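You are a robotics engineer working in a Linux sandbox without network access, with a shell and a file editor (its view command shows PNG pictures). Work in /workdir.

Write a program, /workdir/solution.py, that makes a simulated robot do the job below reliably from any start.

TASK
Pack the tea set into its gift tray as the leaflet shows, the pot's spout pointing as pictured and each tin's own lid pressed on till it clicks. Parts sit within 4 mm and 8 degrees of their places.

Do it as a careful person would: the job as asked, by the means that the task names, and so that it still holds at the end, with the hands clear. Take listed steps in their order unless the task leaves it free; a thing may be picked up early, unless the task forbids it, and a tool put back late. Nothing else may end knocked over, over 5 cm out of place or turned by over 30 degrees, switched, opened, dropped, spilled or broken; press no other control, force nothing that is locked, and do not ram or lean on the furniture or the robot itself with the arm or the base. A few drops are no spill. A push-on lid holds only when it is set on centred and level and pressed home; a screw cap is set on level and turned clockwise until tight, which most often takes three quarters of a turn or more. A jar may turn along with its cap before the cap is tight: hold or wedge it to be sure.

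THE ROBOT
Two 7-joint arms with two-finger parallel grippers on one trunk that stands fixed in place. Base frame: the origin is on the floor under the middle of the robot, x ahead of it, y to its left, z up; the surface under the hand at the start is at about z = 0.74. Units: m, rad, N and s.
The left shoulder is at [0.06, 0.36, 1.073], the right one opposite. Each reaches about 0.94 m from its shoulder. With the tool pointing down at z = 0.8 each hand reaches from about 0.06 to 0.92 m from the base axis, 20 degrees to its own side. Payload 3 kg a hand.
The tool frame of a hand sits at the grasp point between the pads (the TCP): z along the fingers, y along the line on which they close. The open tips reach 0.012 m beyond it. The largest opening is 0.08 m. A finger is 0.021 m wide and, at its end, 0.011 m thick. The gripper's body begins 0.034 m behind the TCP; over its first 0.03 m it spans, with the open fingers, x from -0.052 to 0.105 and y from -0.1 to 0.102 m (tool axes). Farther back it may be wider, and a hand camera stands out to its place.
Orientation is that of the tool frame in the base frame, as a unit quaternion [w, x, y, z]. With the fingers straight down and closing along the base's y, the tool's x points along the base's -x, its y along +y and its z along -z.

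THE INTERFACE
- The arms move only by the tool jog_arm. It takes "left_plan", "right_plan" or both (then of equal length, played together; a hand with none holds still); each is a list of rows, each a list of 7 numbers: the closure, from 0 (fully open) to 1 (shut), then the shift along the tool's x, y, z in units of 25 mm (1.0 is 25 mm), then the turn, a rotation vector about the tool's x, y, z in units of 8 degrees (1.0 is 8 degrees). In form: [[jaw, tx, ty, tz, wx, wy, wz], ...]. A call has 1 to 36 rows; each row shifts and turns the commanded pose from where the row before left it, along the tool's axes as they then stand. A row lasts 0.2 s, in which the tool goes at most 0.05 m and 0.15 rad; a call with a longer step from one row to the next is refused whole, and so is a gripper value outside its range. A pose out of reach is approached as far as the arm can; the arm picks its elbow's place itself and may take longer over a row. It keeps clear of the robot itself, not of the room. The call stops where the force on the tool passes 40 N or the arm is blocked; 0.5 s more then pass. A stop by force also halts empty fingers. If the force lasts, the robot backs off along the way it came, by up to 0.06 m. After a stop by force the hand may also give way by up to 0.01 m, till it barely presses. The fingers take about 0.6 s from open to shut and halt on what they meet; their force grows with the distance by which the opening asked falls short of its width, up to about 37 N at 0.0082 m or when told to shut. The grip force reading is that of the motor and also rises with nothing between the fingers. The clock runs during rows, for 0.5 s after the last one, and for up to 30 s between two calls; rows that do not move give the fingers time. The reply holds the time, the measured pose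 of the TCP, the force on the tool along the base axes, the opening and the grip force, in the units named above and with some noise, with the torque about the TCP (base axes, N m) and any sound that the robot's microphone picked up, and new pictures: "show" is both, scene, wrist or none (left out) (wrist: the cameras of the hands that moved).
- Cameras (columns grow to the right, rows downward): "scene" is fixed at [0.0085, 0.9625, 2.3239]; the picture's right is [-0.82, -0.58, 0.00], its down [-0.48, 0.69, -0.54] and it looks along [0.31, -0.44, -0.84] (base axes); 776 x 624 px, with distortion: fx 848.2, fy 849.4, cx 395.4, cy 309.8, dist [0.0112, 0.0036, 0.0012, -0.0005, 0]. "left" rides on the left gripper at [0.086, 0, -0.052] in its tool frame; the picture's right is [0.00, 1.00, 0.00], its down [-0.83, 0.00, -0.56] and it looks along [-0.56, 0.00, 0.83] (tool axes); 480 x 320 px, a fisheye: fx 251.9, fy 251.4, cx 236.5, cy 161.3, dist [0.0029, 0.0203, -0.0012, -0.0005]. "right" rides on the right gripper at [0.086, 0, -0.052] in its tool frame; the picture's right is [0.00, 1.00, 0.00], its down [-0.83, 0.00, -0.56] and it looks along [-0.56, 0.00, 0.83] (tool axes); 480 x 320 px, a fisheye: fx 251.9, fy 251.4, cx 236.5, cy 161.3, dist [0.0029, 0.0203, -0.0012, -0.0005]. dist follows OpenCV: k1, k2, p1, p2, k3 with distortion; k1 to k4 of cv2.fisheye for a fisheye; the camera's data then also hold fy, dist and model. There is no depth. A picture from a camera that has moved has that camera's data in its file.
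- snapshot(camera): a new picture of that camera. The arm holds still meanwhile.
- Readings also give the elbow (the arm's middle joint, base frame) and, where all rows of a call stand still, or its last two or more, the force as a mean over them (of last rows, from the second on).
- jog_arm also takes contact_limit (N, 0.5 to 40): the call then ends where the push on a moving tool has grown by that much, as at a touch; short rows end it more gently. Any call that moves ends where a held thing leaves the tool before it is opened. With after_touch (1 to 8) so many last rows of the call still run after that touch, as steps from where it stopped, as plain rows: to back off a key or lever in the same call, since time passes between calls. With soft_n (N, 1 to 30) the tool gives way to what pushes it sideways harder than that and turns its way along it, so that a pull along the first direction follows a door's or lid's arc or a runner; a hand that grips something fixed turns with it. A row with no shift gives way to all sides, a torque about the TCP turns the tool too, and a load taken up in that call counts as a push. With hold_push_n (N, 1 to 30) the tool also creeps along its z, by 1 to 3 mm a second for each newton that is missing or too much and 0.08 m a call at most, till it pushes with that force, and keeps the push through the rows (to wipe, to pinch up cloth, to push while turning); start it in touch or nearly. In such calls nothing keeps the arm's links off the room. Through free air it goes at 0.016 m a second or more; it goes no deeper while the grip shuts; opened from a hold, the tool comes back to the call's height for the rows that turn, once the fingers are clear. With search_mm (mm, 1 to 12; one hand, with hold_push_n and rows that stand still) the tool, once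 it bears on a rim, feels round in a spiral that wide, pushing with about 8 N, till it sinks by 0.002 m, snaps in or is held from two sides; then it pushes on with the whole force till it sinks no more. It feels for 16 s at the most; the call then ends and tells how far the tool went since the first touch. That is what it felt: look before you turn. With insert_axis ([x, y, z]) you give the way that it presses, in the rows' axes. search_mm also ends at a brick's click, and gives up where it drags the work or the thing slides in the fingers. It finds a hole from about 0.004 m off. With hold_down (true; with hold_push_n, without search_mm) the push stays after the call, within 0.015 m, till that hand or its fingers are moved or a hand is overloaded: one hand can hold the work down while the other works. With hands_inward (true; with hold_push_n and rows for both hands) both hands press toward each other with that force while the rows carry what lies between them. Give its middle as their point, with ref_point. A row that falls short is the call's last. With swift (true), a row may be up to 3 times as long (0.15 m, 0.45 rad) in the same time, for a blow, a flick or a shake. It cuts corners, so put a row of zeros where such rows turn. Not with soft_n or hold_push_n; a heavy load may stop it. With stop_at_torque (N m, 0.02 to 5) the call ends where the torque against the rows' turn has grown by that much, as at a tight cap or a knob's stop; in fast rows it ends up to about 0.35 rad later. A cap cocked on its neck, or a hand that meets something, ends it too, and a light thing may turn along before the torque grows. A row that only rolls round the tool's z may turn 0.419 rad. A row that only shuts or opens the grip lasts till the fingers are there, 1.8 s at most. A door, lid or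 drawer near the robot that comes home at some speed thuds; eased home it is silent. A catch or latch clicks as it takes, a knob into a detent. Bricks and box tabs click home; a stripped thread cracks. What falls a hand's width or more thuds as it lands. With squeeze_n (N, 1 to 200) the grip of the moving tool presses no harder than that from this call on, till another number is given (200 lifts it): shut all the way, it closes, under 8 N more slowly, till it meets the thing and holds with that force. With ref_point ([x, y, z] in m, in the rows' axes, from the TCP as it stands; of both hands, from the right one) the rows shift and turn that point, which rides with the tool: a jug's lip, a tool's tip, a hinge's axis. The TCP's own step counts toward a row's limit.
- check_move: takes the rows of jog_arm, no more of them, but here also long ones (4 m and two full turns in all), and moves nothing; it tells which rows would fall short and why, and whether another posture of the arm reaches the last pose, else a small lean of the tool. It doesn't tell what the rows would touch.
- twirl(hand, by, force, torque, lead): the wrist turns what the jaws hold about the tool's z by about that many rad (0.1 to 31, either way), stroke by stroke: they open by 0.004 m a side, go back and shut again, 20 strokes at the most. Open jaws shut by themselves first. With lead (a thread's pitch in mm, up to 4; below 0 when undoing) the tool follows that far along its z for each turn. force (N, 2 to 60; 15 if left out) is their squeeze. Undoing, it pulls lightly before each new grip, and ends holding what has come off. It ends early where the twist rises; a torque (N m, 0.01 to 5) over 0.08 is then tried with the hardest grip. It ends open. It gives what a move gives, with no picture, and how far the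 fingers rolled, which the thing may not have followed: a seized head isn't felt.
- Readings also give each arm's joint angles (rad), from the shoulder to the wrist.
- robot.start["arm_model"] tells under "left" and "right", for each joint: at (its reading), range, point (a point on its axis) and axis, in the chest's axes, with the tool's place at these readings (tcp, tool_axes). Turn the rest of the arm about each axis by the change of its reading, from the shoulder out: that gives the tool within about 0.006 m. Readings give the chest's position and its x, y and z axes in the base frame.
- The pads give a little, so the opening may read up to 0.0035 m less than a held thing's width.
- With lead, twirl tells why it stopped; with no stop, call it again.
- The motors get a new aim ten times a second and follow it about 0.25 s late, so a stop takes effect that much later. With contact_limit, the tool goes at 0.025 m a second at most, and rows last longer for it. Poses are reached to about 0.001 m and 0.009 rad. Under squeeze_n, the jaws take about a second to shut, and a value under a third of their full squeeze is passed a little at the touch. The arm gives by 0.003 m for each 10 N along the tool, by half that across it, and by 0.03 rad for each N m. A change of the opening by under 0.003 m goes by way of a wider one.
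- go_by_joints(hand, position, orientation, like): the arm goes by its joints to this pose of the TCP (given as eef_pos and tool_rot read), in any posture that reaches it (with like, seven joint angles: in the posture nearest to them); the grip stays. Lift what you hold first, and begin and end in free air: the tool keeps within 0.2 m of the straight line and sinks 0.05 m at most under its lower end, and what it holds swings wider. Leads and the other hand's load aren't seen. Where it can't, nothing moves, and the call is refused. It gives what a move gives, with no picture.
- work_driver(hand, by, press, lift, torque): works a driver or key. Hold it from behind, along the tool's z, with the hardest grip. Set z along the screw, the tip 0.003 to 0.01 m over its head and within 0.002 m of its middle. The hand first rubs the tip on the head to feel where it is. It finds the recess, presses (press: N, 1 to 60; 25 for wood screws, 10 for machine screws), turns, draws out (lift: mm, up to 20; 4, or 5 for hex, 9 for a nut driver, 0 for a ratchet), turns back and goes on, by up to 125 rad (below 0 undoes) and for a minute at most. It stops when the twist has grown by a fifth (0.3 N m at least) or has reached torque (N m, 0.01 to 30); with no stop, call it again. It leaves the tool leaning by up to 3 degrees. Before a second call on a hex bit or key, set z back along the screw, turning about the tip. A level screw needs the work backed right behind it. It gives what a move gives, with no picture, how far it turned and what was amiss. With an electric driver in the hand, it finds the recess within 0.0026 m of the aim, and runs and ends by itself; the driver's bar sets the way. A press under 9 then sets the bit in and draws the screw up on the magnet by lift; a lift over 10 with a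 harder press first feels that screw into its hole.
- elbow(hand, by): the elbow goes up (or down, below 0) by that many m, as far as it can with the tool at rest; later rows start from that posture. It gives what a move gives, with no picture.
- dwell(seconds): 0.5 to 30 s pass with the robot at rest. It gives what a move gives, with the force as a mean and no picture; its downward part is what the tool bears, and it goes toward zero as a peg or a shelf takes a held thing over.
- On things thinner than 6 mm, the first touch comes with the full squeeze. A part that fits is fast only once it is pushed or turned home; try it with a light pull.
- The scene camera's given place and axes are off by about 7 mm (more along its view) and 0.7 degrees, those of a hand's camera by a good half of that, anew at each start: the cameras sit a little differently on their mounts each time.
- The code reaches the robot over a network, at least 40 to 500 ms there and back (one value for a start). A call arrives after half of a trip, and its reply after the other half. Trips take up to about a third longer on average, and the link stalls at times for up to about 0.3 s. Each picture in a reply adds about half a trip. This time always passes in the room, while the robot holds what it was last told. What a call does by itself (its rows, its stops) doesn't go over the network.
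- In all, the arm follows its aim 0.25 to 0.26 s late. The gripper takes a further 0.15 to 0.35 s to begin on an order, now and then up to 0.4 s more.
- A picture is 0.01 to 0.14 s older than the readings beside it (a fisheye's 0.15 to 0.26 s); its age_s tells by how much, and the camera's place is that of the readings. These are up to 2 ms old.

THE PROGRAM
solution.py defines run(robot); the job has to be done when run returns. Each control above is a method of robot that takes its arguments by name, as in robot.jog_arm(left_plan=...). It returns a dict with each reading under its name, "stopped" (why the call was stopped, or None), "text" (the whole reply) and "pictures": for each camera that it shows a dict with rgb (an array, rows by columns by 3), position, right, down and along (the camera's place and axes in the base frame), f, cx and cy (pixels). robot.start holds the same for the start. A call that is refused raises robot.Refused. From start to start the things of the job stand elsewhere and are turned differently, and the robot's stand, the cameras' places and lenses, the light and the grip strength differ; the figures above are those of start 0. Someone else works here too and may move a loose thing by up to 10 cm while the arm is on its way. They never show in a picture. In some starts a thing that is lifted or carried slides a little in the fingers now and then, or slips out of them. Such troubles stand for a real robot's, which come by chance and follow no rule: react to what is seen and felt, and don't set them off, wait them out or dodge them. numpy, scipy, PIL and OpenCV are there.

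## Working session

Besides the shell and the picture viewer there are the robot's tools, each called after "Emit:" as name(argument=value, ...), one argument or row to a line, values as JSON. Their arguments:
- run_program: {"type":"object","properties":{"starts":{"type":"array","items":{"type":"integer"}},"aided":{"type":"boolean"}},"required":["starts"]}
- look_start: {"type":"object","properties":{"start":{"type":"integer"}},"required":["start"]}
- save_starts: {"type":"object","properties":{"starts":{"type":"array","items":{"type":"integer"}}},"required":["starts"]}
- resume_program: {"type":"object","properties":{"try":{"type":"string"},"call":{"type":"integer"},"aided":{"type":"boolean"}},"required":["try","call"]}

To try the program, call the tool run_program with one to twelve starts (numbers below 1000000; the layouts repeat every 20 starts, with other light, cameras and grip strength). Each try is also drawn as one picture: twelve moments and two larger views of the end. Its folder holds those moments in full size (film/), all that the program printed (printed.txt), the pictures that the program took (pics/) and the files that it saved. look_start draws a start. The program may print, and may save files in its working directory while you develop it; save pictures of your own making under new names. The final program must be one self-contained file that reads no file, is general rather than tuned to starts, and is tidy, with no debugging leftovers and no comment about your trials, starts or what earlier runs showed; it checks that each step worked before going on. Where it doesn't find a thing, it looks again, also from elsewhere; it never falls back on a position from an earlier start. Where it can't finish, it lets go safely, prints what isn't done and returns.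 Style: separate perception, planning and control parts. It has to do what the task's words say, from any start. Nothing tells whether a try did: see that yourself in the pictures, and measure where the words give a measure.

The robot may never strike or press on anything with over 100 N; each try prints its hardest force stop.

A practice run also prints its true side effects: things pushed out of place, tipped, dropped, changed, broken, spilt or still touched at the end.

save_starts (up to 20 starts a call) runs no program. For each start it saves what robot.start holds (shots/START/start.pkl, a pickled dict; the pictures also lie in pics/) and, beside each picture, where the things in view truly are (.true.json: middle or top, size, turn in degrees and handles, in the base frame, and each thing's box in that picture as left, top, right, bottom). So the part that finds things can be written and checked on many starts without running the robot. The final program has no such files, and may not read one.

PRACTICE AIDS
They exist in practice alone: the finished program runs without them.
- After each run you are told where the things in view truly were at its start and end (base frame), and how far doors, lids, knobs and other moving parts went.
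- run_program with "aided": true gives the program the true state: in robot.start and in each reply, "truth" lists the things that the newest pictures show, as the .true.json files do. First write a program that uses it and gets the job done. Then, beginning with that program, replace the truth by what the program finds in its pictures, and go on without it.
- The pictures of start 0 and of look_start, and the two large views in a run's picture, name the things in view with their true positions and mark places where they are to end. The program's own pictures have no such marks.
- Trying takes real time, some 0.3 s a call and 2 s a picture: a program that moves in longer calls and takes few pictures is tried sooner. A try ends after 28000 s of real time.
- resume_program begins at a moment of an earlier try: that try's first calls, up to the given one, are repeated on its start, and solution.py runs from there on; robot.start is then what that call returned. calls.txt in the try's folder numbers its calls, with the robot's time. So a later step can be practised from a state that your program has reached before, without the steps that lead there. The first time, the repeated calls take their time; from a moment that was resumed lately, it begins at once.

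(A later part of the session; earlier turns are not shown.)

```bash
cd /workdir; cat src/30_view* src/33_tray* 
```

```text
# ======================================================================================
# Perception: cameras
# ======================================================================================

OPENING = 0.08
PALM_BOXES = MM * np.array([  # lowest and highest corner in the tool frame
    [(-35, -102, -46), (35, 102, -34)],
    [(-53, -102, -120), (53, 102, -46)],
    [(-53, -53, -260), (53, 53, -120)],
    [(68, -20, -85), (96, 20, -44)],
    [(96, -20, -95), (115, 20, -56)]])
FINGER_BOXES = MM * np.array([  # the same, with y counted from the face of the pad
    [(-10.5, 0, -7), (10.5, 11.5, 12)],
    [(-10.5, 3, -20), (10.5, 20, -7)],
    [(-10.5, 5, -34), (10.5, 27, -20)]])


def finger_boxes(width):
    boxes = FINGER_BOXES + [0, width / 2, 0]
    return np.concatenate([boxes, np.sort(boxes * [1, -1, 1], axis=1)])


def corners_of(boxes):
    picks = np.array(list(itertools.product((0, 1), repeat=3)))
    return boxes[:, picks, np.arange(3)]


def given_pose(picture):
    axes = np.array([picture["right"], picture["down"], picture["along"]], float).T
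    return pose_of(Rotation.from_matrix(axes).as_matrix(), picture["position"])


def sample(image, pixels):
    """Bilinear samples of an image at an array of (column, row) places."""
    pixels = np.asarray(pixels, np.float32)
    flat = pixels.reshape(-1, 2)
    rows = np.resize(flat, (len(flat) // 1000 + 1, 1000, 2) if len(flat) > 1000 else (1, max(len(flat), 1), 2))
    values = cv2.remap(image, rows, None, cv2.INTER_LINEAR, borderMode=cv2.BORDER_REPLICATE)
    return values.reshape(-1, *image.shape[2:])[:len(flat)].reshape(*pixels.shape[:-1], *image.shape[2:])


@dataclass
class Camera:
    """A hand camera: its nominal mount, the mount's measured error and the colour it gives the grey board."""
    mount: np.ndarray
    error: np.ndarray = field(default_factory=lambda: np.eye(4))
    grey: np.ndarray = field(default_factory=lambda: np.full(3, 115.0))


class View:
    """One picture of a hand camera."""

    def __init__(self, picture, camera, width):
        self.camera = camera
        self.rgb = np.asarray(picture["rgb"])[..., :3]
        self.given = given_pose(picture)
        self.tool = self.given @ inverse(camera.mount)
        self.focal = np.array([picture["f"], picture["fy"]], float)
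        self.middle = np.array([picture["cx"], picture["cy"]], float)
        self.distortion = np.r_[np.asarray(picture["dist"], float)[3::-1], 1]
        self.smooth = cv2.GaussianBlur(self.rgb.astype(np.float32), (0, 0), 0.7)
        self.width = width
        self.update_mask()

    @property
    def pose(self):
        return self.given @ self.camera.error

    @property
    def eye(self):
        return self.pose[:3, 3]

    @cached_property
    def balanced(self):
        return self.smooth / self.camera.grey.astype(np.float32)

    @cached_property
    def wine(self):
        """How wine-red each pixel is, in light or in shade."""
        return np.log(self.smooth + 5) @ np.float32([1, -2, 1])

    @cached_property
    def shares(self):
        return material_shares(self.balanced)

    def share(self, materials, pixels):
        """How likely (0 to 1) the pixels in each row show that row's material."""
        result = np.zeros(pixels.shape[:-1], np.float32)
        for material in np.unique(materials):
            result[materials == material] = sample(self.shares[material], pixels[materials == material]) / 255
        return result

    def project(self, points):
        local = apply(inverse(self.pose), points)
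        radius = np.hypot(local[..., 0], local[..., 1]) + 1e-12
        angle = np.arctan2(radius, local[..., 2])
        scale = angle * np.polyval(self.distortion, angle ** 2) / radius
        return local[..., :2] * scale[..., None] * self.focal + self.middle

    def update_mask(self):
        """Marks the pixels that the robot's own hand leaves clear."""
        clear = np.zeros(self.rgb.shape[:2], np.uint8)
        clear[2:-2, 2:-2] = 1
        margin = np.array([[-1.5, -0.5, -1.5], [1.5, 0.5, 1.5]]) * MM
        for corners in corners_of(finger_boxes(self.width) + margin):
            hull = cv2.convexHull(self.project(apply(self.tool, corners)).astype(np.int32))
            cv2.fillConvexPoly(clear, hull, 0)
        brim = self.project(apply(self.tool, np.linspace([0.02, -0.11, -0.031], [0.02, 0.11, -0.031], 30)))
        below = [[brim[-1, 0], 2 * clear.shape[0]], [brim[0, 0], 2 * clear.shape[0]]]
        cv2.fillPoly(clear, [np.r_[brim, below].astype(np.int32)], 0)
        self.clear = clear

    def sees(self, pixels):
        return sample(self.clear, pixels) > 0

    def across(self, points, directions):
        """The points' pixels, the image directions of their 3D directions, and pixels per metre along those."""
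        pixels = self.project(points)
        step = self.project(points + directions * MM) - pixels
        return pixels, unit(step), np.linalg.norm(step, axis=1) / MM


class Plan:
    """A level grid of square cells, onto which pictures are laid as if seen from straight above."""

    def __init__(self, centre, half_size, cell):
        self.cell = cell
        self.corner = np.asarray(centre[:2]) - half_size
        xs, ys = (self.corner[i] + np.arange(0, 2 * half_size[i], cell) for i in (0, 1))
        self.xy = np.stack(np.meshgrid(xs, ys, indexing="ij"), -1)
        self.shape = self.xy.shape[:2]

    def index(self, points):
        cells = np.round((points[..., :2] - self.corner) / self.cell).astype(int)
        return np.clip(cells[..., 0], 0, self.shape[0] - 1), np.clip(cells[..., 1], 0, self.shape[1] - 1)

    def lay(self, view, height):
        """Each cell's pixel in the view, and a weight that favours steep, close and unhidden sight."""
        points = np.dstack([self.xy, np.full(self.shape, height)]).astype(np.float32)
        pixels = view.project(points).astype(np.float32)
        steepness = (view.eye[2] - height) ** 2 / ((view.eye - points) ** 2).sum(-1)
        return pixels, (cv2.remap(view.clear, pixels, None, cv2.INTER_NEAREST) * steepness ** 2).astype(np.float32)

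    def mosaic(self, views, images, height):
        """The weighted mean of one image per view, and the summed weight."""
        total, weights = 0, 0
        for view, image in zip(views, images):
            pixels, weight = self.lay(view, height)
            total = total + sample(image, pixels).reshape(*self.shape, -1) * weight[..., None]
            weights = weights + weight
        return total / (weights[..., None] + 1e-6), weights


def edge_offsets(strength, steps, spread):
    """For each row of edge strengths along a search line: the best edge's place, and its strength."""
    best = (strength * np.exp(-0.5 * (steps / spread) ** 2)).argmax(1)
    peak = strength[np.arange(len(best)), best]
    weight = np.clip(strength - 0.7 * peak[:, None], 0, None) * (abs(steps - steps[best, None]) < 1.4)
    return (weight @ steps) / (weight.sum(1) + 1e-9), peak


def profiles(image, pixels, normals, reach):
    """The change of an image over 2 px, every half pixel along each normal, and the places of those."""
    steps = np.arange(-np.ceil(reach) - 1, np.ceil(reach) + 1.1, 0.5)
    values = sample(image, pixels[:, None] + steps[:, None] * normals[:, None])
    return values[:, 4:] - values[:, :-4], steps[2:-2]


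def robust_step(jacobian, offsets, weights, scale, stiffness, pull=0.0):
    """Weighted least squares that discounts outliers, with a prior given by its stiffness matrix and its pull."""
    step = np.zeros(jacobian.shape[1])
    for _ in range(5):
        weight = weights / (1 + ((offsets - jacobian @ step) / scale) ** 2)
        normal = jacobian.T @ (jacobian * weight[:, None]) + stiffness
        step = np.linalg.solve(normal, jacobian.T @ (weight * offsets) + pull)
    return step


# ======================================================================================
# Perception: the tray, which also serves to calibrate the cameras
# ======================================================================================

# The tray's frame lies in the middle of its top, x to the right and y to the back of the leaflet's top view.
TRAY_HALF = np.array([186.7, 109.6]) * MM
FELT_HALF = np.array([179.7, 102.8]) * MM
TRAY_TOP = 0.77
TRAY_THICKNESS = 18 * MM
BOARD_THICKNESS = 12 * MM
POCKETS = {  # x, y, radius in mm
    "pot": (-113.5, 55.4, 27.1), "jug": (-21.6, 63.3, 23.2), "tortoise": (-11.8, -5.9, 20.2),
    **{f"tin {i + 1}": (41.55 + 51.32 * i, 63.25, 20.0) for i in range(3)},
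    **{f"cup {i + 1}": (57.27 * (i - 2.5), -69.0, 20.2) for i in range(6)}}
SLOT = (97.8, -4.3, 55.7, 14.7)  # x, y, half length, half width in mm
POCKET_DEPTH, SLOT_DEPTH = 11 * MM, 5 * MM


def tray_lines(feet):
    """The felt's border and the rims of the pockets with no foot in them, all in the tray's frame.

    Returns points, their outward directions, and whether each lies on the border.
    """
    lines = []
    for side in radial(np.arange(0, 360, 90)):
        along = np.cross(UP, side)
        reach, length = abs(side[:2]) @ FELT_HALF, abs(along[:2]) @ FELT_HALF
        stops = np.arange(4 * MM - length, length - 4 * MM, 7 * MM)[:, None]
        lines.append((reach * side + 1.3 * MM * UP + stops * along, np.tile(side, (len(stops), 1))))
    on_border = sum(len(points) for points, _ in lines)
    ring = radial(np.arange(0, 360, 11.25))
    for x, y, radius in POCKETS.values():
        if all(np.linalg.norm(foot - (x * MM, y * MM, -POCKET_DEPTH)) > 8 * MM for foot in feet):
            lines.append((MM * (radius * ring + (x, y, 0)), ring))
    points, outward = map(np.concatenate, zip(*lines))
    return points, outward, np.arange(len(points)) < on_border


def tray_edges(view, tray, reach, parts=()):
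    """Where the view shows the tray's lines: points, directions, pixels per metre, offsets in pixels and weights."""
    points, outward, border = tray_lines([apply(inverse(tray), part.pose[:3, 3]) for part in parts])
    points, outward = apply(tray, points), outward @ tray[:3, :3].T
    sight = unit(view.eye - points)
    directions = unit(np.cross(np.cross(UP, outward), sight))
    pixels, normals, scale = view.across(points, directions)
    seen = view.sees(pixels) & (sight[:, 2] > 0.35) & ~hidden(points, view.eye, parts)
    brightening, steps = profiles(view.smooth[..., 0], pixels[seen], normals[seen], reach)
    reddening, _ = profiles(view.wine, pixels[seen], normals[seen], reach)
    change = np.where(border[seen, None], -reddening / 0.12, brightening / (0.05 * view.camera.grey[0]))
    offsets, strength = edge_offsets(change, steps, reach)
    return points[seen], directions[seen], scale[seen], offsets, 1.0 * (strength > 1)


def hidden(points, eye, solids):
    """Whether any of the solids stands between each point and the eye."""
    return np.any([np.zeros(len(points), bool), *(solid.hides(points, eye) for solid in solids)], axis=0)


def within(pose, half_size, points):
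    """Whether points lie over the rectangle of that pose and half size."""
    return (abs((points[..., :2] - pose[:2, 3]) @ pose[:2, :2]) < half_size).all(-1)


@dataclass
class Felt:
    """The tray as something that hides what is sunk in it."""
    pose: np.ndarray

    def hides(self, points, _):
        return within(self.pose, TRAY_HALF, points) & (points[:, 2] < self.pose[2, 3] + MM)


def fit_tray(views, tray, reaches, parts=(), firmness=1.0, calibrate=False):
    """Fits the level tray to its lines, and on request the mount of the views' camera as well.

    Returns the tray's pose and the share of the visible lines that agree with it, lengthwise and crosswise alike.
    """
    prior = firmness * np.r_[1e3, 1e3, 1e5, 1e3]
    stiffness = np.diag(np.r_[prior, np.repeat([1e5, 1e4] if calibrate else [1e14, 1e14], 3)])
    moved = np.zeros(4)
    for reach in reaches:
        rows, offsets, weights = [], [], []
        for view in views:
            points, directions, scale, offset, weight = tray_edges(view, tray, reach, parts)
            axes = -view.pose[:3, :3]
            rows.append(scale[:, None] * np.c_[directions, np.cross(points - tray[:3, 3], directions)[:, 2],
                                               directions @ axes, np.cross(points - view.eye, directions) @ axes])
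            offsets.append(offset)
            weights.append(weight)
        rows, offsets, weights = map(np.concatenate, (rows, offsets, weights))
        step = robust_step(rows, offsets, weights, max(0.3, reach / 5), stiffness, np.r_[-prior * moved, np.zeros(6)])
        tray, moved = nudged(tray, np.r_[step[:3], 0, 0, step[3]], tray[:3, 3]), moved + step[:4]
        if calibrate:
            views[0].camera.error = views[0].camera.error @ nudged(np.eye(4), step[4:], np.zeros(3))
    agreeing = weights * (abs(offsets - rows @ step) < 0.75 * reaches[-1])
    votes = unit(rows[:, :2] @ tray[:2, :2]) ** 2
    return tray, ((agreeing @ votes + 3) / (votes.sum(0) + 4)).min()


def spot_tray(views, headings):
    """The tray's rough pose from the patch of wine-red felt and its dark pockets, or None."""
    images = []
    for view in views:
        red, green, _ = np.moveaxis(np.log(view.smooth + 5), -1, 0)
        felt = (view.wine > np.percentile(view.wine, 25) + 0.4) & (red > green + 0.25)
        images.append(np.dstack([felt, red - cv2.blur(red, (61, 61))]).astype(np.float32))
    plan = Plan((0.55, 0.1), np.array([0.6, 0.9]), 4 * MM)
    mosaic, weight = plan.mosaic(views, images, TRAY_TOP)
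    felt = ((mosaic[..., 0] - 0.5) * (weight > 0.02)).astype(np.float32)
    shade = (mosaic[..., 1] * mosaic[..., 0]).astype(np.float32)
    grid = np.moveaxis(np.mgrid[-62:63, -62:63], 0, -1) * plan.cell
    best, pose = 0.2, None
    for heading in headings:
        local = grid @ turn("z", heading)[:2, :2]
        inside = (abs(local) < TRAY_HALF).all(-1)
        border = (abs(local) < TRAY_HALF + 0.02).all(-1) & ~inside
        pockets = np.any([np.hypot(*(local / MM - (x, y)).T).T < radius for x, y, radius in POCKETS.values()], 0)
        outline = inside / inside.sum() - 0.5 * border / border.sum()
        pattern = inside / inside.sum() - pockets / pockets.sum()
        score = cv2.filter2D(felt, -1, outline) + cv2.filter2D(shade, -1, pattern)
        if score.max() > best:
            best = score.max()
            pose = pose_of(turn("z", heading), (*plan.xy.reshape(-1, 2)[score.argmax()], TRAY_TOP))
    return pose


def board_grey(views, tray):
    """The colour that one camera's views give the grey board around the tray."""
    plan = Plan(tray[:3, 3], np.array([0.35, 0.35]), 8 * MM)
    local = abs(apply(inverse(tray), np.dstack([plan.xy, np.zeros(plan.shape)]))[..., :2])
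    ring = (local < TRAY_HALF + (0.15, 0.03)).all(-1) & ~(local < TRAY_HALF + 0.02).all(-1)
    colours = []
    for view in views:
        pixels, weight = plan.lay(view, tray[2, 3] - TRAY_THICKNESS)
        colours.append(sample(view.smooth, pixels[ring & (weight > 0.15)]))
    return np.median(np.concatenate(colours), axis=0)
```

```bash
cd /workdir; cat src/35_fit* src/37_leaflet*
```

```text
# ======================================================================================
# Perception: the pose of one part
# ======================================================================================

@dataclass(eq=False)
class Solid:
    """A shape at a pose."""
    shape: Shape
    pose: np.ndarray = None
    score: float = 0.0

    @property
    def middle(self):
        return apply(self.pose, self.shape.centre)

    @property
    def cloud(self):
        return apply(self.pose, self.shape.cloud)

    def hides(self, points, eye, margin=1.5 * MM):
        """Whether it stands between each point and the eye, or nearly so."""
        back = inverse(self.pose)
        points, eye = apply(back, points), apply(back, eye)
        rays, towards = unit(eye - points), self.shape.centre - points
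        aside = towards - rays * np.maximum((towards * rays).sum(1), 0)[:, None]
        near = np.linalg.norm(aside, axis=1) < self.shape.reach + margin
        if near.any():
            near[near] = self.shape.blocks(points[near] + margin * unit(aside[near]), eye)
        return near


def best_of(fits):
    return max(fits, key=lambda fit: fit.score)


def placed(shape, rotation, middle):
    return pose_of(rotation, middle - rotation @ shape.centre)


def best_views(views, point, count):
    """The views that show the surroundings of a point most closely, steeply and wholly."""
    ring = point + 0.018 * radial(np.arange(0, 360, 45))
    merits = [view.sees(view.project(ring)).mean() ** 2 * max(unit(view.eye - point)[2], 0)
              / np.linalg.norm(view.eye - point) for view in views]
    return [views[i] for i in np.argsort(merits)[::-1][:count] if merits[i] > 0.4]


class Contour:
    """A shape's contour in one view, with the edges that the picture shows within reach (m) of it."""

    def __init__(self, shape, pose, view, reach, others=()):
        points, directions, materials = shape.outline(apply(inverse(pose), view.eye))
        points, directions = apply(pose, points), directions @ pose[:3, :3].T
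        pixels, normals, scale = view.across(points, directions)
        seen = view.sees(pixels) & view.sees(pixels + 3 * normals) & ~hidden(points, view.eye, others)
        self.visible = seen.mean() if len(seen) else 0.0
        seen = np.flatnonzero(seen)[::1 + seen.sum() // 160]
        self.points, self.directions, self.scale = points[seen], directions[seen], scale[seen]
        self.pixels, self.normals, self.materials = pixels[seen], normals[seen], materials[seen]
        self.reach = max(2.0, reach * view.focal[0] / np.linalg.norm(view.eye - apply(pose, shape.centre)))
        self.offsets, self.strength = self._edges(view) if len(seen) else (np.zeros(0), np.zeros(0))

    def _edges(self, view):
        change, steps = profiles(view.balanced, self.pixels, self.normals, self.reach)
        grey = change.mean(-1)
        contrast = np.sqrt(grey ** 2 + 4 * ((change - grey[..., None]) ** 2).sum(-1))
        contrast = contrast / (sample(view.balanced, self.pixels).mean(-1, keepdims=True) + 0.25)
        line = self.pixels[:, None] + np.arange(steps[0] - 2.5, steps[-1] + 2.6, 0.5)[:, None] * self.normals[:, None]
        share = view.share(self.materials, line)
        belonging = ndimage.uniform_filter1d(0.25 + share[:, :-10] * (1 - 0.5 * share[:, 10:]), 7, axis=1)
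        return edge_offsets(contrast / (contrast + 0.4) * belonging, steps, self.reach)

    def matches(self):
        """For each point, how surely (0 to 1) there is an edge right at it, but for a small shift of the view."""
        shift = robust_step(self.normals, self.offsets, self.strength, 1.0, np.eye(2) * (1 + self.strength.sum() / 8))
        misses = (self.offsets - self.normals @ shift) / (0.45 * self.reach)
        return np.minimum(self.strength / 0.2, 1) * np.exp(-0.5 * misses ** 2)


def spread(shift, tilt, spin, axes=np.eye(3)):
    """The stiffness of a prior with those spreads: shifts (mm) along the axes, degrees about x and y, and about z."""
    deviations = np.r_[np.broadcast_to(shift, 3) * MM, np.radians(np.r_[np.broadcast_to(tilt, 2), spin])]
    frame = np.kron(np.eye(2), axes)
    return frame @ np.diag(deviations ** -2.0) @ frame.T


FREE = spread(30, 60, 60)
SWELL = 0.3 * MM


def fit_shape(shape, pose, views, reaches, prior=FREE, others=(), swell=SWELL):
    """Moves a shape till its contours lie on the pictures' edges; the prior ties it to where it starts.

    The arm's own errors shift each view by a pixel or so, and light and shade make a thing look a little
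    larger or smaller than it is. Both are allowed for.
    """
    expected = pose
    slack = np.diag(np.r_[swell ** -2, np.full(2 * len(views), 1.5)])
    for reach in reaches:
        pivot = apply(pose, shape.centre)
        contours = [Contour(shape, pose, view, reach * MM, others) for view in views]
        rows = np.concatenate([c.scale[:, None] * np.c_[c.directions, np.cross(c.points - pivot, c.directions),
                                                        np.ones(len(c.points))] for c in contours])
        rows = np.c_[rows, block_diag(*[c.normals for c in contours])]
        offsets = np.concatenate([c.offsets for c in contours])
        weights = np.concatenate([c.strength * 150 * c.visible / max(len(c.strength), 1) for c in contours])
        tolerance = np.concatenate([np.full(len(c.offsets), c.reach / 3) for c in contours])
        back = np.r_[apply(expected, shape.centre) - pivot,
                     Rotation.from_matrix(expected[:3, :3] @ pose[:3, :3].T).as_rotvec()]
        stiffness = block_diag(prior + spread(reach, 4 * reach, 4 * reach), slack)
        step = robust_step(rows, offsets, weights, tolerance, stiffness, np.r_[prior @ back, 0 * slack[0]])
        pose = nudged(pose, step[:6], pivot)
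    return pose


def fringe(shape, pose, view):
    """Points just outside a shape's silhouette, and the material inside each."""
    eye = apply(inverse(pose), view.eye)
    points, directions, materials = shape.outline(eye)
    points = (points + 4 * MM * directions)[::3]
    outside = ~shape.blocks(points + 2 * shape.reach * unit(points - eye), eye)
    return apply(pose, points[outside]), materials[::3][outside]


def agreement(shape, pose, views, others=()):
    """How well the views bear a pose out (0 to 1): edges on its contour, its colours inside and not outside."""
    edges, spill, weight, inside = 0.0, 0.0, 0.0, []
    for view in views:
        contour = Contour(shape, pose, view, 1.6 * MM, others)
        if contour.visible < 0.15:
            continue
        face, materials = shape.face(apply(inverse(pose), view.eye))
        samples = []
        for points, materials in ((apply(pose, face), materials), fringe(shape, pose, view)):
            pixels = view.project(points)
            seen = view.sees(pixels) & ~hidden(points, view.eye, others)
            samples.append((materials[seen], view.share(materials[seen], pixels[seen])))
        inside.append(samples[0])
        spill += contour.visible * samples[1][1].sum() / max(len(samples[1][1]), 1)
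        edges += contour.visible * contour.matches().mean()
        weight += contour.visible
    if not inside:
        return 0.0
    materials, shares = map(np.concatenate, zip(*inside))
    counts = np.bincount(materials)
    votes = np.minimum(counts, 30)
    filling = np.exp(votes @ np.log((np.bincount(materials, shares) + 0.5) / (counts + 1)) / max(votes.sum(), 1))
    return edges / max(weight, 0.4) * np.sqrt(filling * (1 - spill / weight))


def slide(shape, pose, views):
    """Slides a pose over the ground to where the shape's colours fill it best; also returns how well they do."""
    steps = np.linspace(-0.55, 0.55, 11) * shape.reach
    shifts = np.stack(np.meshgrid(steps, steps, 0), -1).reshape(-1, 3)
    total, weight = 0, 0.3
    for view in views:
        face, materials = shape.face(apply(inverse(pose), view.eye), 120)
        middle = apply(pose, shape.centre)
        moves = view.project(middle + shifts) - view.project(middle)
        for sign, (points, materials) in ((1, (apply(pose, face), materials)), (-0.8, fringe(shape, pose, view))):
            pixels = view.project(points)[:, None] + moves
            rarity = np.maximum(np.bincount(materials)[materials], 4) ** -0.5
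            seen = view.sees(pixels) * rarity[:, None] / (rarity.sum() + 1e-9)
            total = total + sign * (view.share(materials, pixels) * seen).sum(0)
            weight = weight + 0.5 * seen.sum(0)
    merit = total / weight
    return shifted(pose, shifts[merit.argmax()]), merit.max()


def spun(pose, degrees):
    return pose @ pose_of(turn("z", degrees))


def label_spin(pose, views, others):
    """By how many degrees a tin's pale labels are turned from where the pose has them, and how clearly they show."""
    ring = radial(np.arange(360))
    points = apply(pose, MM * (TIN_RADIUS * ring + np.arange(17, 29, 2)[:, None, None] * UP))
    rising, filling = np.zeros(360), np.zeros(360)
    for view in views:
        pixels = view.project(points)
        facing = (unit(view.eye - points) @ pose[:3, :3] * ring).sum(-1)
        seen = view.sees(pixels) & ~hidden(points.reshape(-1, 3), view.eye, others).reshape(facing.shape)
        weight = ndimage.minimum_filter1d(np.interp(facing, (0.15, 0.45), (0, 1)) * seen, 10, mode="wrap")
        pale = ndimage.uniform_filter1d(sample(view.balanced, pixels).min(-1), 8, mode="wrap")
        palest = ndimage.maximum_filter1d(pale, 32, mode="wrap") + 0.1
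        rising += (weight * (np.roll(pale, -4, 1) - np.roll(pale, 4, 1)) / palest).mean(0)
        filling += (weight * (pale - np.average(pale, weights=weight + 1e-9)) / palest).mean(0)
    rising, filling = (values[:180] + values[180:] for values in (rising, filling))
    edges = np.roll(rising, LABEL_SPAN - 90) - np.roll(rising, -LABEL_SPAN - 90)
    best = np.argmax(edges + np.roll(ndimage.uniform_filter1d(filling, 2 * LABEL_SPAN, mode="wrap"), 90))
    return wrapped(best, 180), max(edges[best], 0)


def with_labels(shape, pose, views, others):
    """The pose of a tin drawn towards the spin that its labels show; any other shape's pose as it is."""
    degrees, clarity = label_spin(pose, views, others) if shape.is_tin else (0, 0)
    return spun(pose, degrees * np.interp(clarity, (0.1, 0.5), (0, 1)))


def likely_spins(shape, pose, views, others):
    """The pose turned about the shape's own axis to where its labels, or its spout, lip or head, may be."""
    def scores(start, angles):
        return np.array([agreement(shape, spun(start, angle), views[:2], others) for angle in angles])

    if shape.is_tin:
        return [spun(pose, label_spin(pose, views, others)[0])]
    coarse, fine = np.arange(0, 360, 12), np.arange(-7.5, 8, 3)
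    merits = scores(pose, coarse)
    merits *= merits == ndimage.maximum_filter1d(merits, 3, mode="wrap")
    first, second = coarse[np.argsort(-merits)[:2]]
    starts = [spun(pose, angle) for angle in {first, second, (first + 180) % 360}]
    return [spun(start, fine[scores(start, fine).argmax()]) for start in starts]


def attitudes(shape, stance):
    """Rotations from which to start fitting a part that is 'upright', 'leaning' or 'lying'."""
    if shape.long:
        rolls = {"upright": (0,), "leaning": (-25, 25), "lying": (-65, 65, 180)}[stance]
        return [turn("z", heading) @ turn("x", roll) for heading in range(0, 180, 15) for roll in rolls]
    rings = {"upright": [(0, 1)], "leaning": [(10, 3), (28, 6)], "lying": [(55, 10), (90, 12), (125, 8), (180, 1)]}
    return [turn(radial(np.array(360 * i / count)), tilt) for tilt, count in rings[stance] for i in range(count)]


def resolve(shape, place, views, floor, stance, others, footing):
    """The best pose of a part that rests near a place in that stance, as a Solid with its score."""
    def fitted(pose, reaches, spin=60):
        prior = spread((30, 30, 4), 0.1 if stance == "upright" else 30, 60) + spread(1e3, 1e3, spin, pose[:3, :3])
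        pose = fit_shape(shape, pose, views, reaches, prior, others)
        return Solid(shape, pose, agreement(shape, pose, views, others) * footing(apply(pose, shape.cloud)))

    trials = []
    for rotation in attitudes(shape, stance):
        middle = np.r_[place[:2], floor - ((shape.cloud - shape.centre) @ rotation[2]).min()]
        trials.append(slide(shape, placed(shape, rotation, middle), views[:3]))
    trials.sort(key=lambda trial: -trial[1])
    fits = [fitted(pose, (6, 4, 3, 2)) for pose, merit in trials[:1 if stance == "upright" else 9] if merit > 0.12]
    fits = sorted((fit for fit in fits if fit.score > 0.15), key=lambda fit: -fit.score)[:2]
    if shape.period and not shape.long:
        poses = [pose for fit in fits for pose in likely_spins(shape, fit.pose, views, others)]
        fits = [fitted(pose, (3, 2, 2, 1.5), spin=0.7) for pose in poses]
    else:
        fits = [fitted(fit.pose, (3, 2, 2, 1.5, 1.5)) for fit in fits]
    return best_of([Solid(shape), *fits])


def colour_map(plan, views, height, names=MATERIALS, masks=None):
    """For each cell of a plan, how likely it holds each of the named materials, and how well it was seen."""
    total, weights = np.zeros((len(names), *plan.shape), np.float32), np.zeros(plan.shape, np.float32)
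    for i, view in enumerate(views):
        pixels, weight = plan.lay(view, height)
        if masks:
            weight *= cv2.remap(masks[i], pixels, None, cv2.INTER_NEAREST)
        weights += weight
        for layer, name in zip(total, names):
            layer += cv2.remap(view.shares[MATERIAL_INDEX[name]], pixels, None, cv2.INTER_LINEAR) * weight
    return total / (255 * weights + 5), weights


def likely_places(shape, plan, colours, count):
    """The places at which a shape's colours gather into a spot of about its size, the likeliest first."""
    own = np.unique(shape.materials)
    layer = np.minimum(colours[own].sum(0), 1)
    near, wide = (cv2.GaussianBlur(layer, (0, 0), sigma / plan.cell)
                  for sigma in shape.reach * np.array([0.35, 0.85]))
    merit = near - wide
    for material in own:
        merit = merit * np.clip(0.2 + cv2.GaussianBlur(colours[material], (0, 0), 0.012 / plan.cell) * 8, 0, 1)
    peaks = (merit == ndimage.maximum_filter(merit, int(0.035 / plan.cell))) & (merit > 0.04)
    return plan.xy[peaks][np.argsort(-merit[peaks])[:count]]


# ======================================================================================
# The job as the leaflet shows it
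# ======================================================================================

@dataclass(eq=False)
class Part(Solid):
    name: str = ""
    seat: np.ndarray = None  # its pose when packed, in the frame of the tray or of its base
    base: Solid = None  # the part that it is the lid of
    joined: Shape = None  # for a lid that clicks on: the shape that it and its base then make together
    packed: bool = False

    @property
    def clicks(self):
        return self.joined is not None


def leaflet_parts():
    """The parts in the order of the leaflet's steps. Their shapes' axes are drawn parallel to the tray's."""
    def in_pocket(name, shape, pocket):
        x, y, _ = POCKETS[pocket]
        return Part(shape, name=name, seat=pose_of(position=(x * MM, y * MM, -POCKET_DEPTH)))

    def lid_of(base, shape, height, joined=None):
        return Part(shape, name=f"lid of the {base.name}", seat=pose_of(position=height * MM * UP), base=base,
                    joined=joined)

    pot = in_pocket("pot", pot_shape(), "pot")
    colours = ("red", "green", "black")
    tins = [in_pocket(f"{colour} tin", tin_shape(colour), f"tin {i + 1}") for i, colour in enumerate(colours)]
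    lids = [lid_of(tin, tin_lid_shape(colour), 36.5, tin_shape(colour, closed=True))
            for tin, colour in zip(tins, colours)]
    glazes = {"green": cup_shape("celadon"), "white": cup_shape("white"), "blue": cup_shape("blue")}
    cups = [in_pocket(f"cup {i + 1} ({glaze})", glazes[glaze], f"cup {i + 1}")
            for i, glaze in enumerate(("green", "white", "blue", "blue", "white", "green"))]
    scoop = Part(scoop_shape(), name="scoop", seat=pose_of(position=(SLOT[0] * MM, SLOT[1] * MM, -SLOT_DEPTH)))
    return [pot, lid_of(pot, pot_lid_shape(), 36.5), in_pocket("jug", jug_shape(), "jug"), *tins, *lids,
            scoop, in_pocket("tortoise", tortoise_shape(), "tortoise"), *cups]
```

```bash
cd /workdir; cat src/40_scene*
```

```text
# ======================================================================================
# Perception: the scene as a whole
# ======================================================================================

def overlapping(a, b):
    """Whether two solids claim the same room."""
    if np.linalg.norm(a.middle - b.middle) > a.shape.reach + b.shape.reach:
        return False
    shares = []
    for one, other in ((a, b), (b, a)):
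        hull = other.shape.hull
        local = apply(inverse(other.pose), one.cloud[:200])
        shares.append(((local @ hull[:, :3].T + hull[:, 3]).max(1) < 0).mean())
    return max(shares) > 0.15


class Scene:
    """What is known of the table: the tray, the board, the clutter and the parts."""

    SURE, LIKELY = 0.66, 0.40  # scores

    def __init__(self, tray):
        self.tray = tray
        self.parts = leaflet_parts()
        self.board, self.board_half = tray, TRAY_HALF
        self.plan = Plan(tray[:3, 3] + (0.12, 0, 0), np.array([0.45, 0.75]), 2 * MM)
        self.colourful = np.zeros(self.plan.shape, bool)
        self.leaflet = np.zeros(self.plan.shape, bool)

    @property
    def board_top(self):
        return self.tray[2, 3] - TRAY_THICKNESS

    @property
    def table_top(self):
        return self.board_top - BOARD_THICKNESS

    def known(self, but=()):
        return [part for part in self.parts if part.pose is not None and part not in but]

    def missing(self):
        return [part for part in self.parts if part.pose is None]

    def around(self, point, but=(), radius=0.13):
        return [part for part in self.known(but) if np.linalg.norm(part.middle[:2] - point[:2]) < radius]

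    def goal(self, part):
        if part.base is None:
            return self.tray @ part.seat
        base = part.base.pose if part.base.packed else self.goal(part.base)
        return pose_of(self.tray[:3, :3], apply(base, part.seat[:3, 3]))

    def seated(self, part):
        """Whether a part sits in its place, with room to spare within the task's bounds."""
        miss = inverse(self.goal(part)) @ part.pose
        turned = abs(wrapped(heading_of(miss[:3, 0]), part.shape.period)) if part.shape.period else 0
        shift = apply(miss, part.shape.centre) - part.shape.centre
        return np.hypot(*shift[:2]) < 3.2 * MM and abs(shift[2]) < 3 * MM and tilt_of(miss) < 6 and turned < 6

    def join(self, lid):
        """From its click on, a lid and its base are one part."""
        lid.base.shape, lid.packed = lid.joined, True
        self.parts.remove(lid)

    def unpack(self, part):
        for other in self.parts:
            other.packed &= part not in (other, other.base)

    def astray(self, part):
        """Whether a part is neither packed nor nearly in its place."""
        return not part.packed and np.linalg.norm((self.goal(part) - part.pose)[:3, 3]) > 6 * MM

    def on_tray(self, part):
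        return bool(within(self.tray, TRAY_HALF, part.middle))

    def ground(self, points):
        """The height of the table, the board or the tray's top under each point."""
        return np.where(within(self.tray, TRAY_HALF, points), self.tray[2, 3],
                        np.where(within(self.board, self.board_half, points), self.board_top, self.table_top))

    def floors(self, place, but=()):
        """The heights at which a part may rest near a place: on the ground, in a pocket or on a packed part."""
        floors = [float(self.ground(place))]
        for other in self.parts:
            if other.base is None and np.linalg.norm(self.goal(other)[:2, 3] - place[:2]) < 0.018:
                taken = other.packed and other not in but
                floors.append(other.cloud[:, 2].max() - 7 * MM if taken else self.goal(other)[2, 3])
        return floors

    def footing(self, cloud):
        """A factor that falls from 1 as points sink deeper into the ground than anything could."""
        lowest = np.min([self.ground(cloud + 6 * MM * side) for side in radial(np.arange(0, 360, 90))], axis=0)
        sunk = lowest - POCKET_DEPTH * within(self.tray, TRAY_HALF, cloud) - cloud[:, 2]
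        return np.interp(sunk.max(), (3.5 * MM, 8 * MM), (1, 0.5))

    def stand(self, part):
        """Takes a part that is about upright on a floor to stand exactly so; tells whether it is."""
        floor = min(self.floors(part.middle, but=[part]), key=lambda floor: abs(floor - part.pose[2, 3]))
        standing = tilt_of(part.pose) < 4 and abs(floor - part.pose[2, 3]) < 3 * MM
        if standing:
            part.pose = pose_of(swing(part.pose[:3, 2], UP) @ part.pose[:3, :3], (*part.middle[:2], floor))
        return standing

    def clutter(self):
        """The heights of the other things on the table, taken to rise steeply from their outlines."""
        heights = 0
        for mask, highest in ((self.colourful, 0.04), (self.leaflet, 0.26)):
            depth = cv2.distanceTransform(mask.astype(np.uint8), cv2.DIST_L2, 3) * self.plan.cell
            heights = np.maximum(heights, mask * np.minimum(4 * MM + 1.5 * depth, highest))
        return heights

    def find_board(self, views):
        plan = Plan(self.tray[:3, 3], np.array([0.36, 0.63]), 3 * MM)
        colours, _ = colour_map(plan, views, self.board_top, ["board"])
        grey = cv2.morphologyEx((colours[0] > 0.4).astype(np.uint8), cv2.MORPH_OPEN, np.ones((5, 5)))
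        labels, _ = ndimage.label(grey | within(self.tray, TRAY_HALF + 0.015, plan.xy))
        board = labels == labels[plan.index(self.tray[:3, 3])]
        (x, y), size, heading = cv2.minAreaRect(plan.xy[board].astype(np.float32))
        self.board = pose_of(turn("z", heading), (x, y, self.board_top))
        self.board_half = np.array(size) / 2 + plan.cell / 2

    def find_leaflet(self, views):
        """Takes the large patch behind the board that is not the table's wood for the standing leaflet."""
        colours, weight = colour_map(self.plan, views, self.table_top, ["wood"])
        behind = (within(shifted(self.tray, self.tray[:3, 1] * 0.5), (0.35, 0.35), self.plan.xy)
                  & ~within(self.board, self.board_half + 0.06, self.plan.xy))
        patch = ndimage.binary_opening(behind & ((weight < 0.1) | (colours[0] < 0.4)), np.ones((15, 15)))
        self.leaflet = ndimage.binary_fill_holes(patch)

    def map_clutter(self, views):
        """Marks what is colourful and no known part, wherever the views show the table well."""
        masks = []
        for view in views:
            mask = np.ones(view.clear.shape, np.uint8)
            for solid in self.known():
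                outline = cv2.convexHull(view.project(solid.cloud[:300]).astype(np.int32))
                cv2.fillConvexPoly(mask, outline, 0)
                cv2.polylines(mask, [outline], True, 0, int(7 * view.focal[0] * MM / (view.eye - solid.middle)[2]))
            masks.append(mask)
        dull = ("board", "wood", "black", "brown", "cream", "white", "steel")
        colours, weight = colour_map(self.plan, views, self.table_top + 5 * MM, dull, masks)
        seen = weight > 0.25
        colourful = ndimage.binary_opening(seen & (colours.sum(0) < 0.5), np.ones((3, 3)))
        self.colourful = np.where(seen, colourful, self.colourful) & ~within(self.tray, TRAY_HALF + 0.025, self.plan.xy)
        for part in self.known():
            self.colourful[self.plan.index(part.cloud)] = False

    def track_tray(self, views):
        """Updates the poses of the tray and all that is packed in it; tells whether it is about where it was."""
        tray, share = fit_tray(views, self.tray, (10, 7, 5, 3, 2, 2), self.known(), firmness=100)
        if share > 0.45:
            self.move_tray(tray)
        return share > 0.45

    def move_tray(self, tray):
        for part in self.parts:
            if part.packed:
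                part.pose = tray @ inverse(self.tray) @ part.pose
        self.tray = tray

    def leads(self, views, centre, half_size, count):
        """The shapes of the missing parts, each with the free places in a region where its colours gather."""
        plan = Plan(centre, np.broadcast_to(half_size, 2), 3 * MM)
        colours, _ = colour_map(plan, views, self.board_top + 0.016)
        leads = []
        for shape in dict.fromkeys(part.shape for part in self.missing()):
            places = [place for place in likely_places(shape, plan, colours, 4 * count)
                      if not self.around(place, radius=0.016) and not self.leaflet[self.plan.index(place)]]
            leads += [(shape, place) for place in places[:count]]
        return leads

    def hiders(self, point, but=()):
        return [*self.around(point, but), Felt(self.tray)]

    def fit_upright(self, shape, place, views):
        ground = float(self.ground(place))
        views = best_views(views, np.r_[place[:2], ground + 0.015], 4)
        if not views:
            return Solid(shape)
        return resolve(shape, place, views, ground, "upright", self.hiders(place), self.footing)

    def examine(self, shape, place, views, but=()):
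        """The best pose of a shape near a place, whether it stands, leans or lies there."""
        floors, others = self.floors(place, but), self.hiders(place, but)

        def in_stance(stance):
            return best_of([resolve(shape, place, views, floor, stance, others, self.footing) for floor in floors])

        best = in_stance("upright")
        for stance, needed in (("leaning", 0.25 < best.score < 0.9), ("lying", best.score < self.SURE)):
            fit = in_stance(stance) if needed else best
            if fit.score > best.score + 0.02 and tilt_of(fit.pose) > 6:
                best = fit
        return best

    def refit(self, part, views, prior):
        """The part's pose fitted anew, for when it has hardly moved; the score is that of the first view."""
        others = self.hiders(part.middle, but=[part])
        pose = fit_shape(part.shape, part.pose, views, (4, 3, 2, 1.5, 1.5), prior, others)
        pose = with_labels(part.shape, pose, views, others)
        return Solid(part.shape, pose, agreement(part.shape, pose, views[:1], others))

    def refit_at_rest(self, part, views, shift):
        """The same for a part whose stance is known, and whose place is to within about that shift (mm)."""
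        if self.stand(part):
            return self.refit(part, views, spread((shift, shift, 0.1), 0.1, 0.7))
        return self.refit(part, views, spread(shift, 5, 0.7, part.pose[:3, :3]))

    def review(self, part, views, thorough):
        """Updates a part's pose from close views, or forgets it if they show that it has gone."""
        views = best_views(views, part.middle, 3)
        if len(views) < 2 and not thorough:
            return
        fits = [self.refit(part, views, spread(5, 0.1 if tilt_of(part.pose) < 3 else 5, 0.7, part.pose[:3, :3]))]
        fits[0].score = agreement(part.shape, fits[0].pose, views, self.hiders(part.middle, but=[part]))
        if thorough or fits[0].score < self.LIKELY:
            fits.append(self.examine(part.shape, part.middle, views, but=[part]))
        best = best_of(fits)
        part.pose, part.score = best.pose if best.score > 0.8 * self.LIKELY else None, best.score
        if part.packed and (part.pose is None or not self.seated(part)):
            self.unpack(part)

    def fit_held(self, part, view):
        """The pose of a part in the fingers, where it may have slid or swung since it was gripped."""
        fits, others = [], self.around(part.middle, but=[part])
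        for reaches, shift, tilt, trust in (((3, 2, 1.5, 1.5), (1.5, 0.7, 0.7), (0.5, 1), 1.0),
                                            ((8, 6, 4, 3, 2, 1.5), (8, 1, 8), (3, 20), 0.85)):
            prior = spread(shift, tilt, 0.7, view.tool[:3, :3])
            pose = fit_shape(part.shape, part.pose, [view], reaches, prior, others)
            fits.append(Solid(part.shape, pose, trust * agreement(part.shape, pose, [view], others)))
        best = best_of(fits)
        best.pose = with_labels(part.shape, best.pose, [view], others)
        return best

    def assign(self, fits, least):
        """Gives the best of the fits to missing parts of their shapes."""
        for fit in sorted(fits, key=lambda fit: -fit.score):
            twins = [part for part in self.missing() if part.shape is fit.shape]
            if twins and fit.score > least:
                part = min(twins, key=lambda part: np.linalg.norm(self.goal(part)[:3, 3] - fit.middle))
                apart = [other for other in self.known() if other is not part.base and other.base is not part]
                if not any(overlapping(fit, other) for other in apart):
                    part.pose, part.score = fit.pose, fit.score
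```

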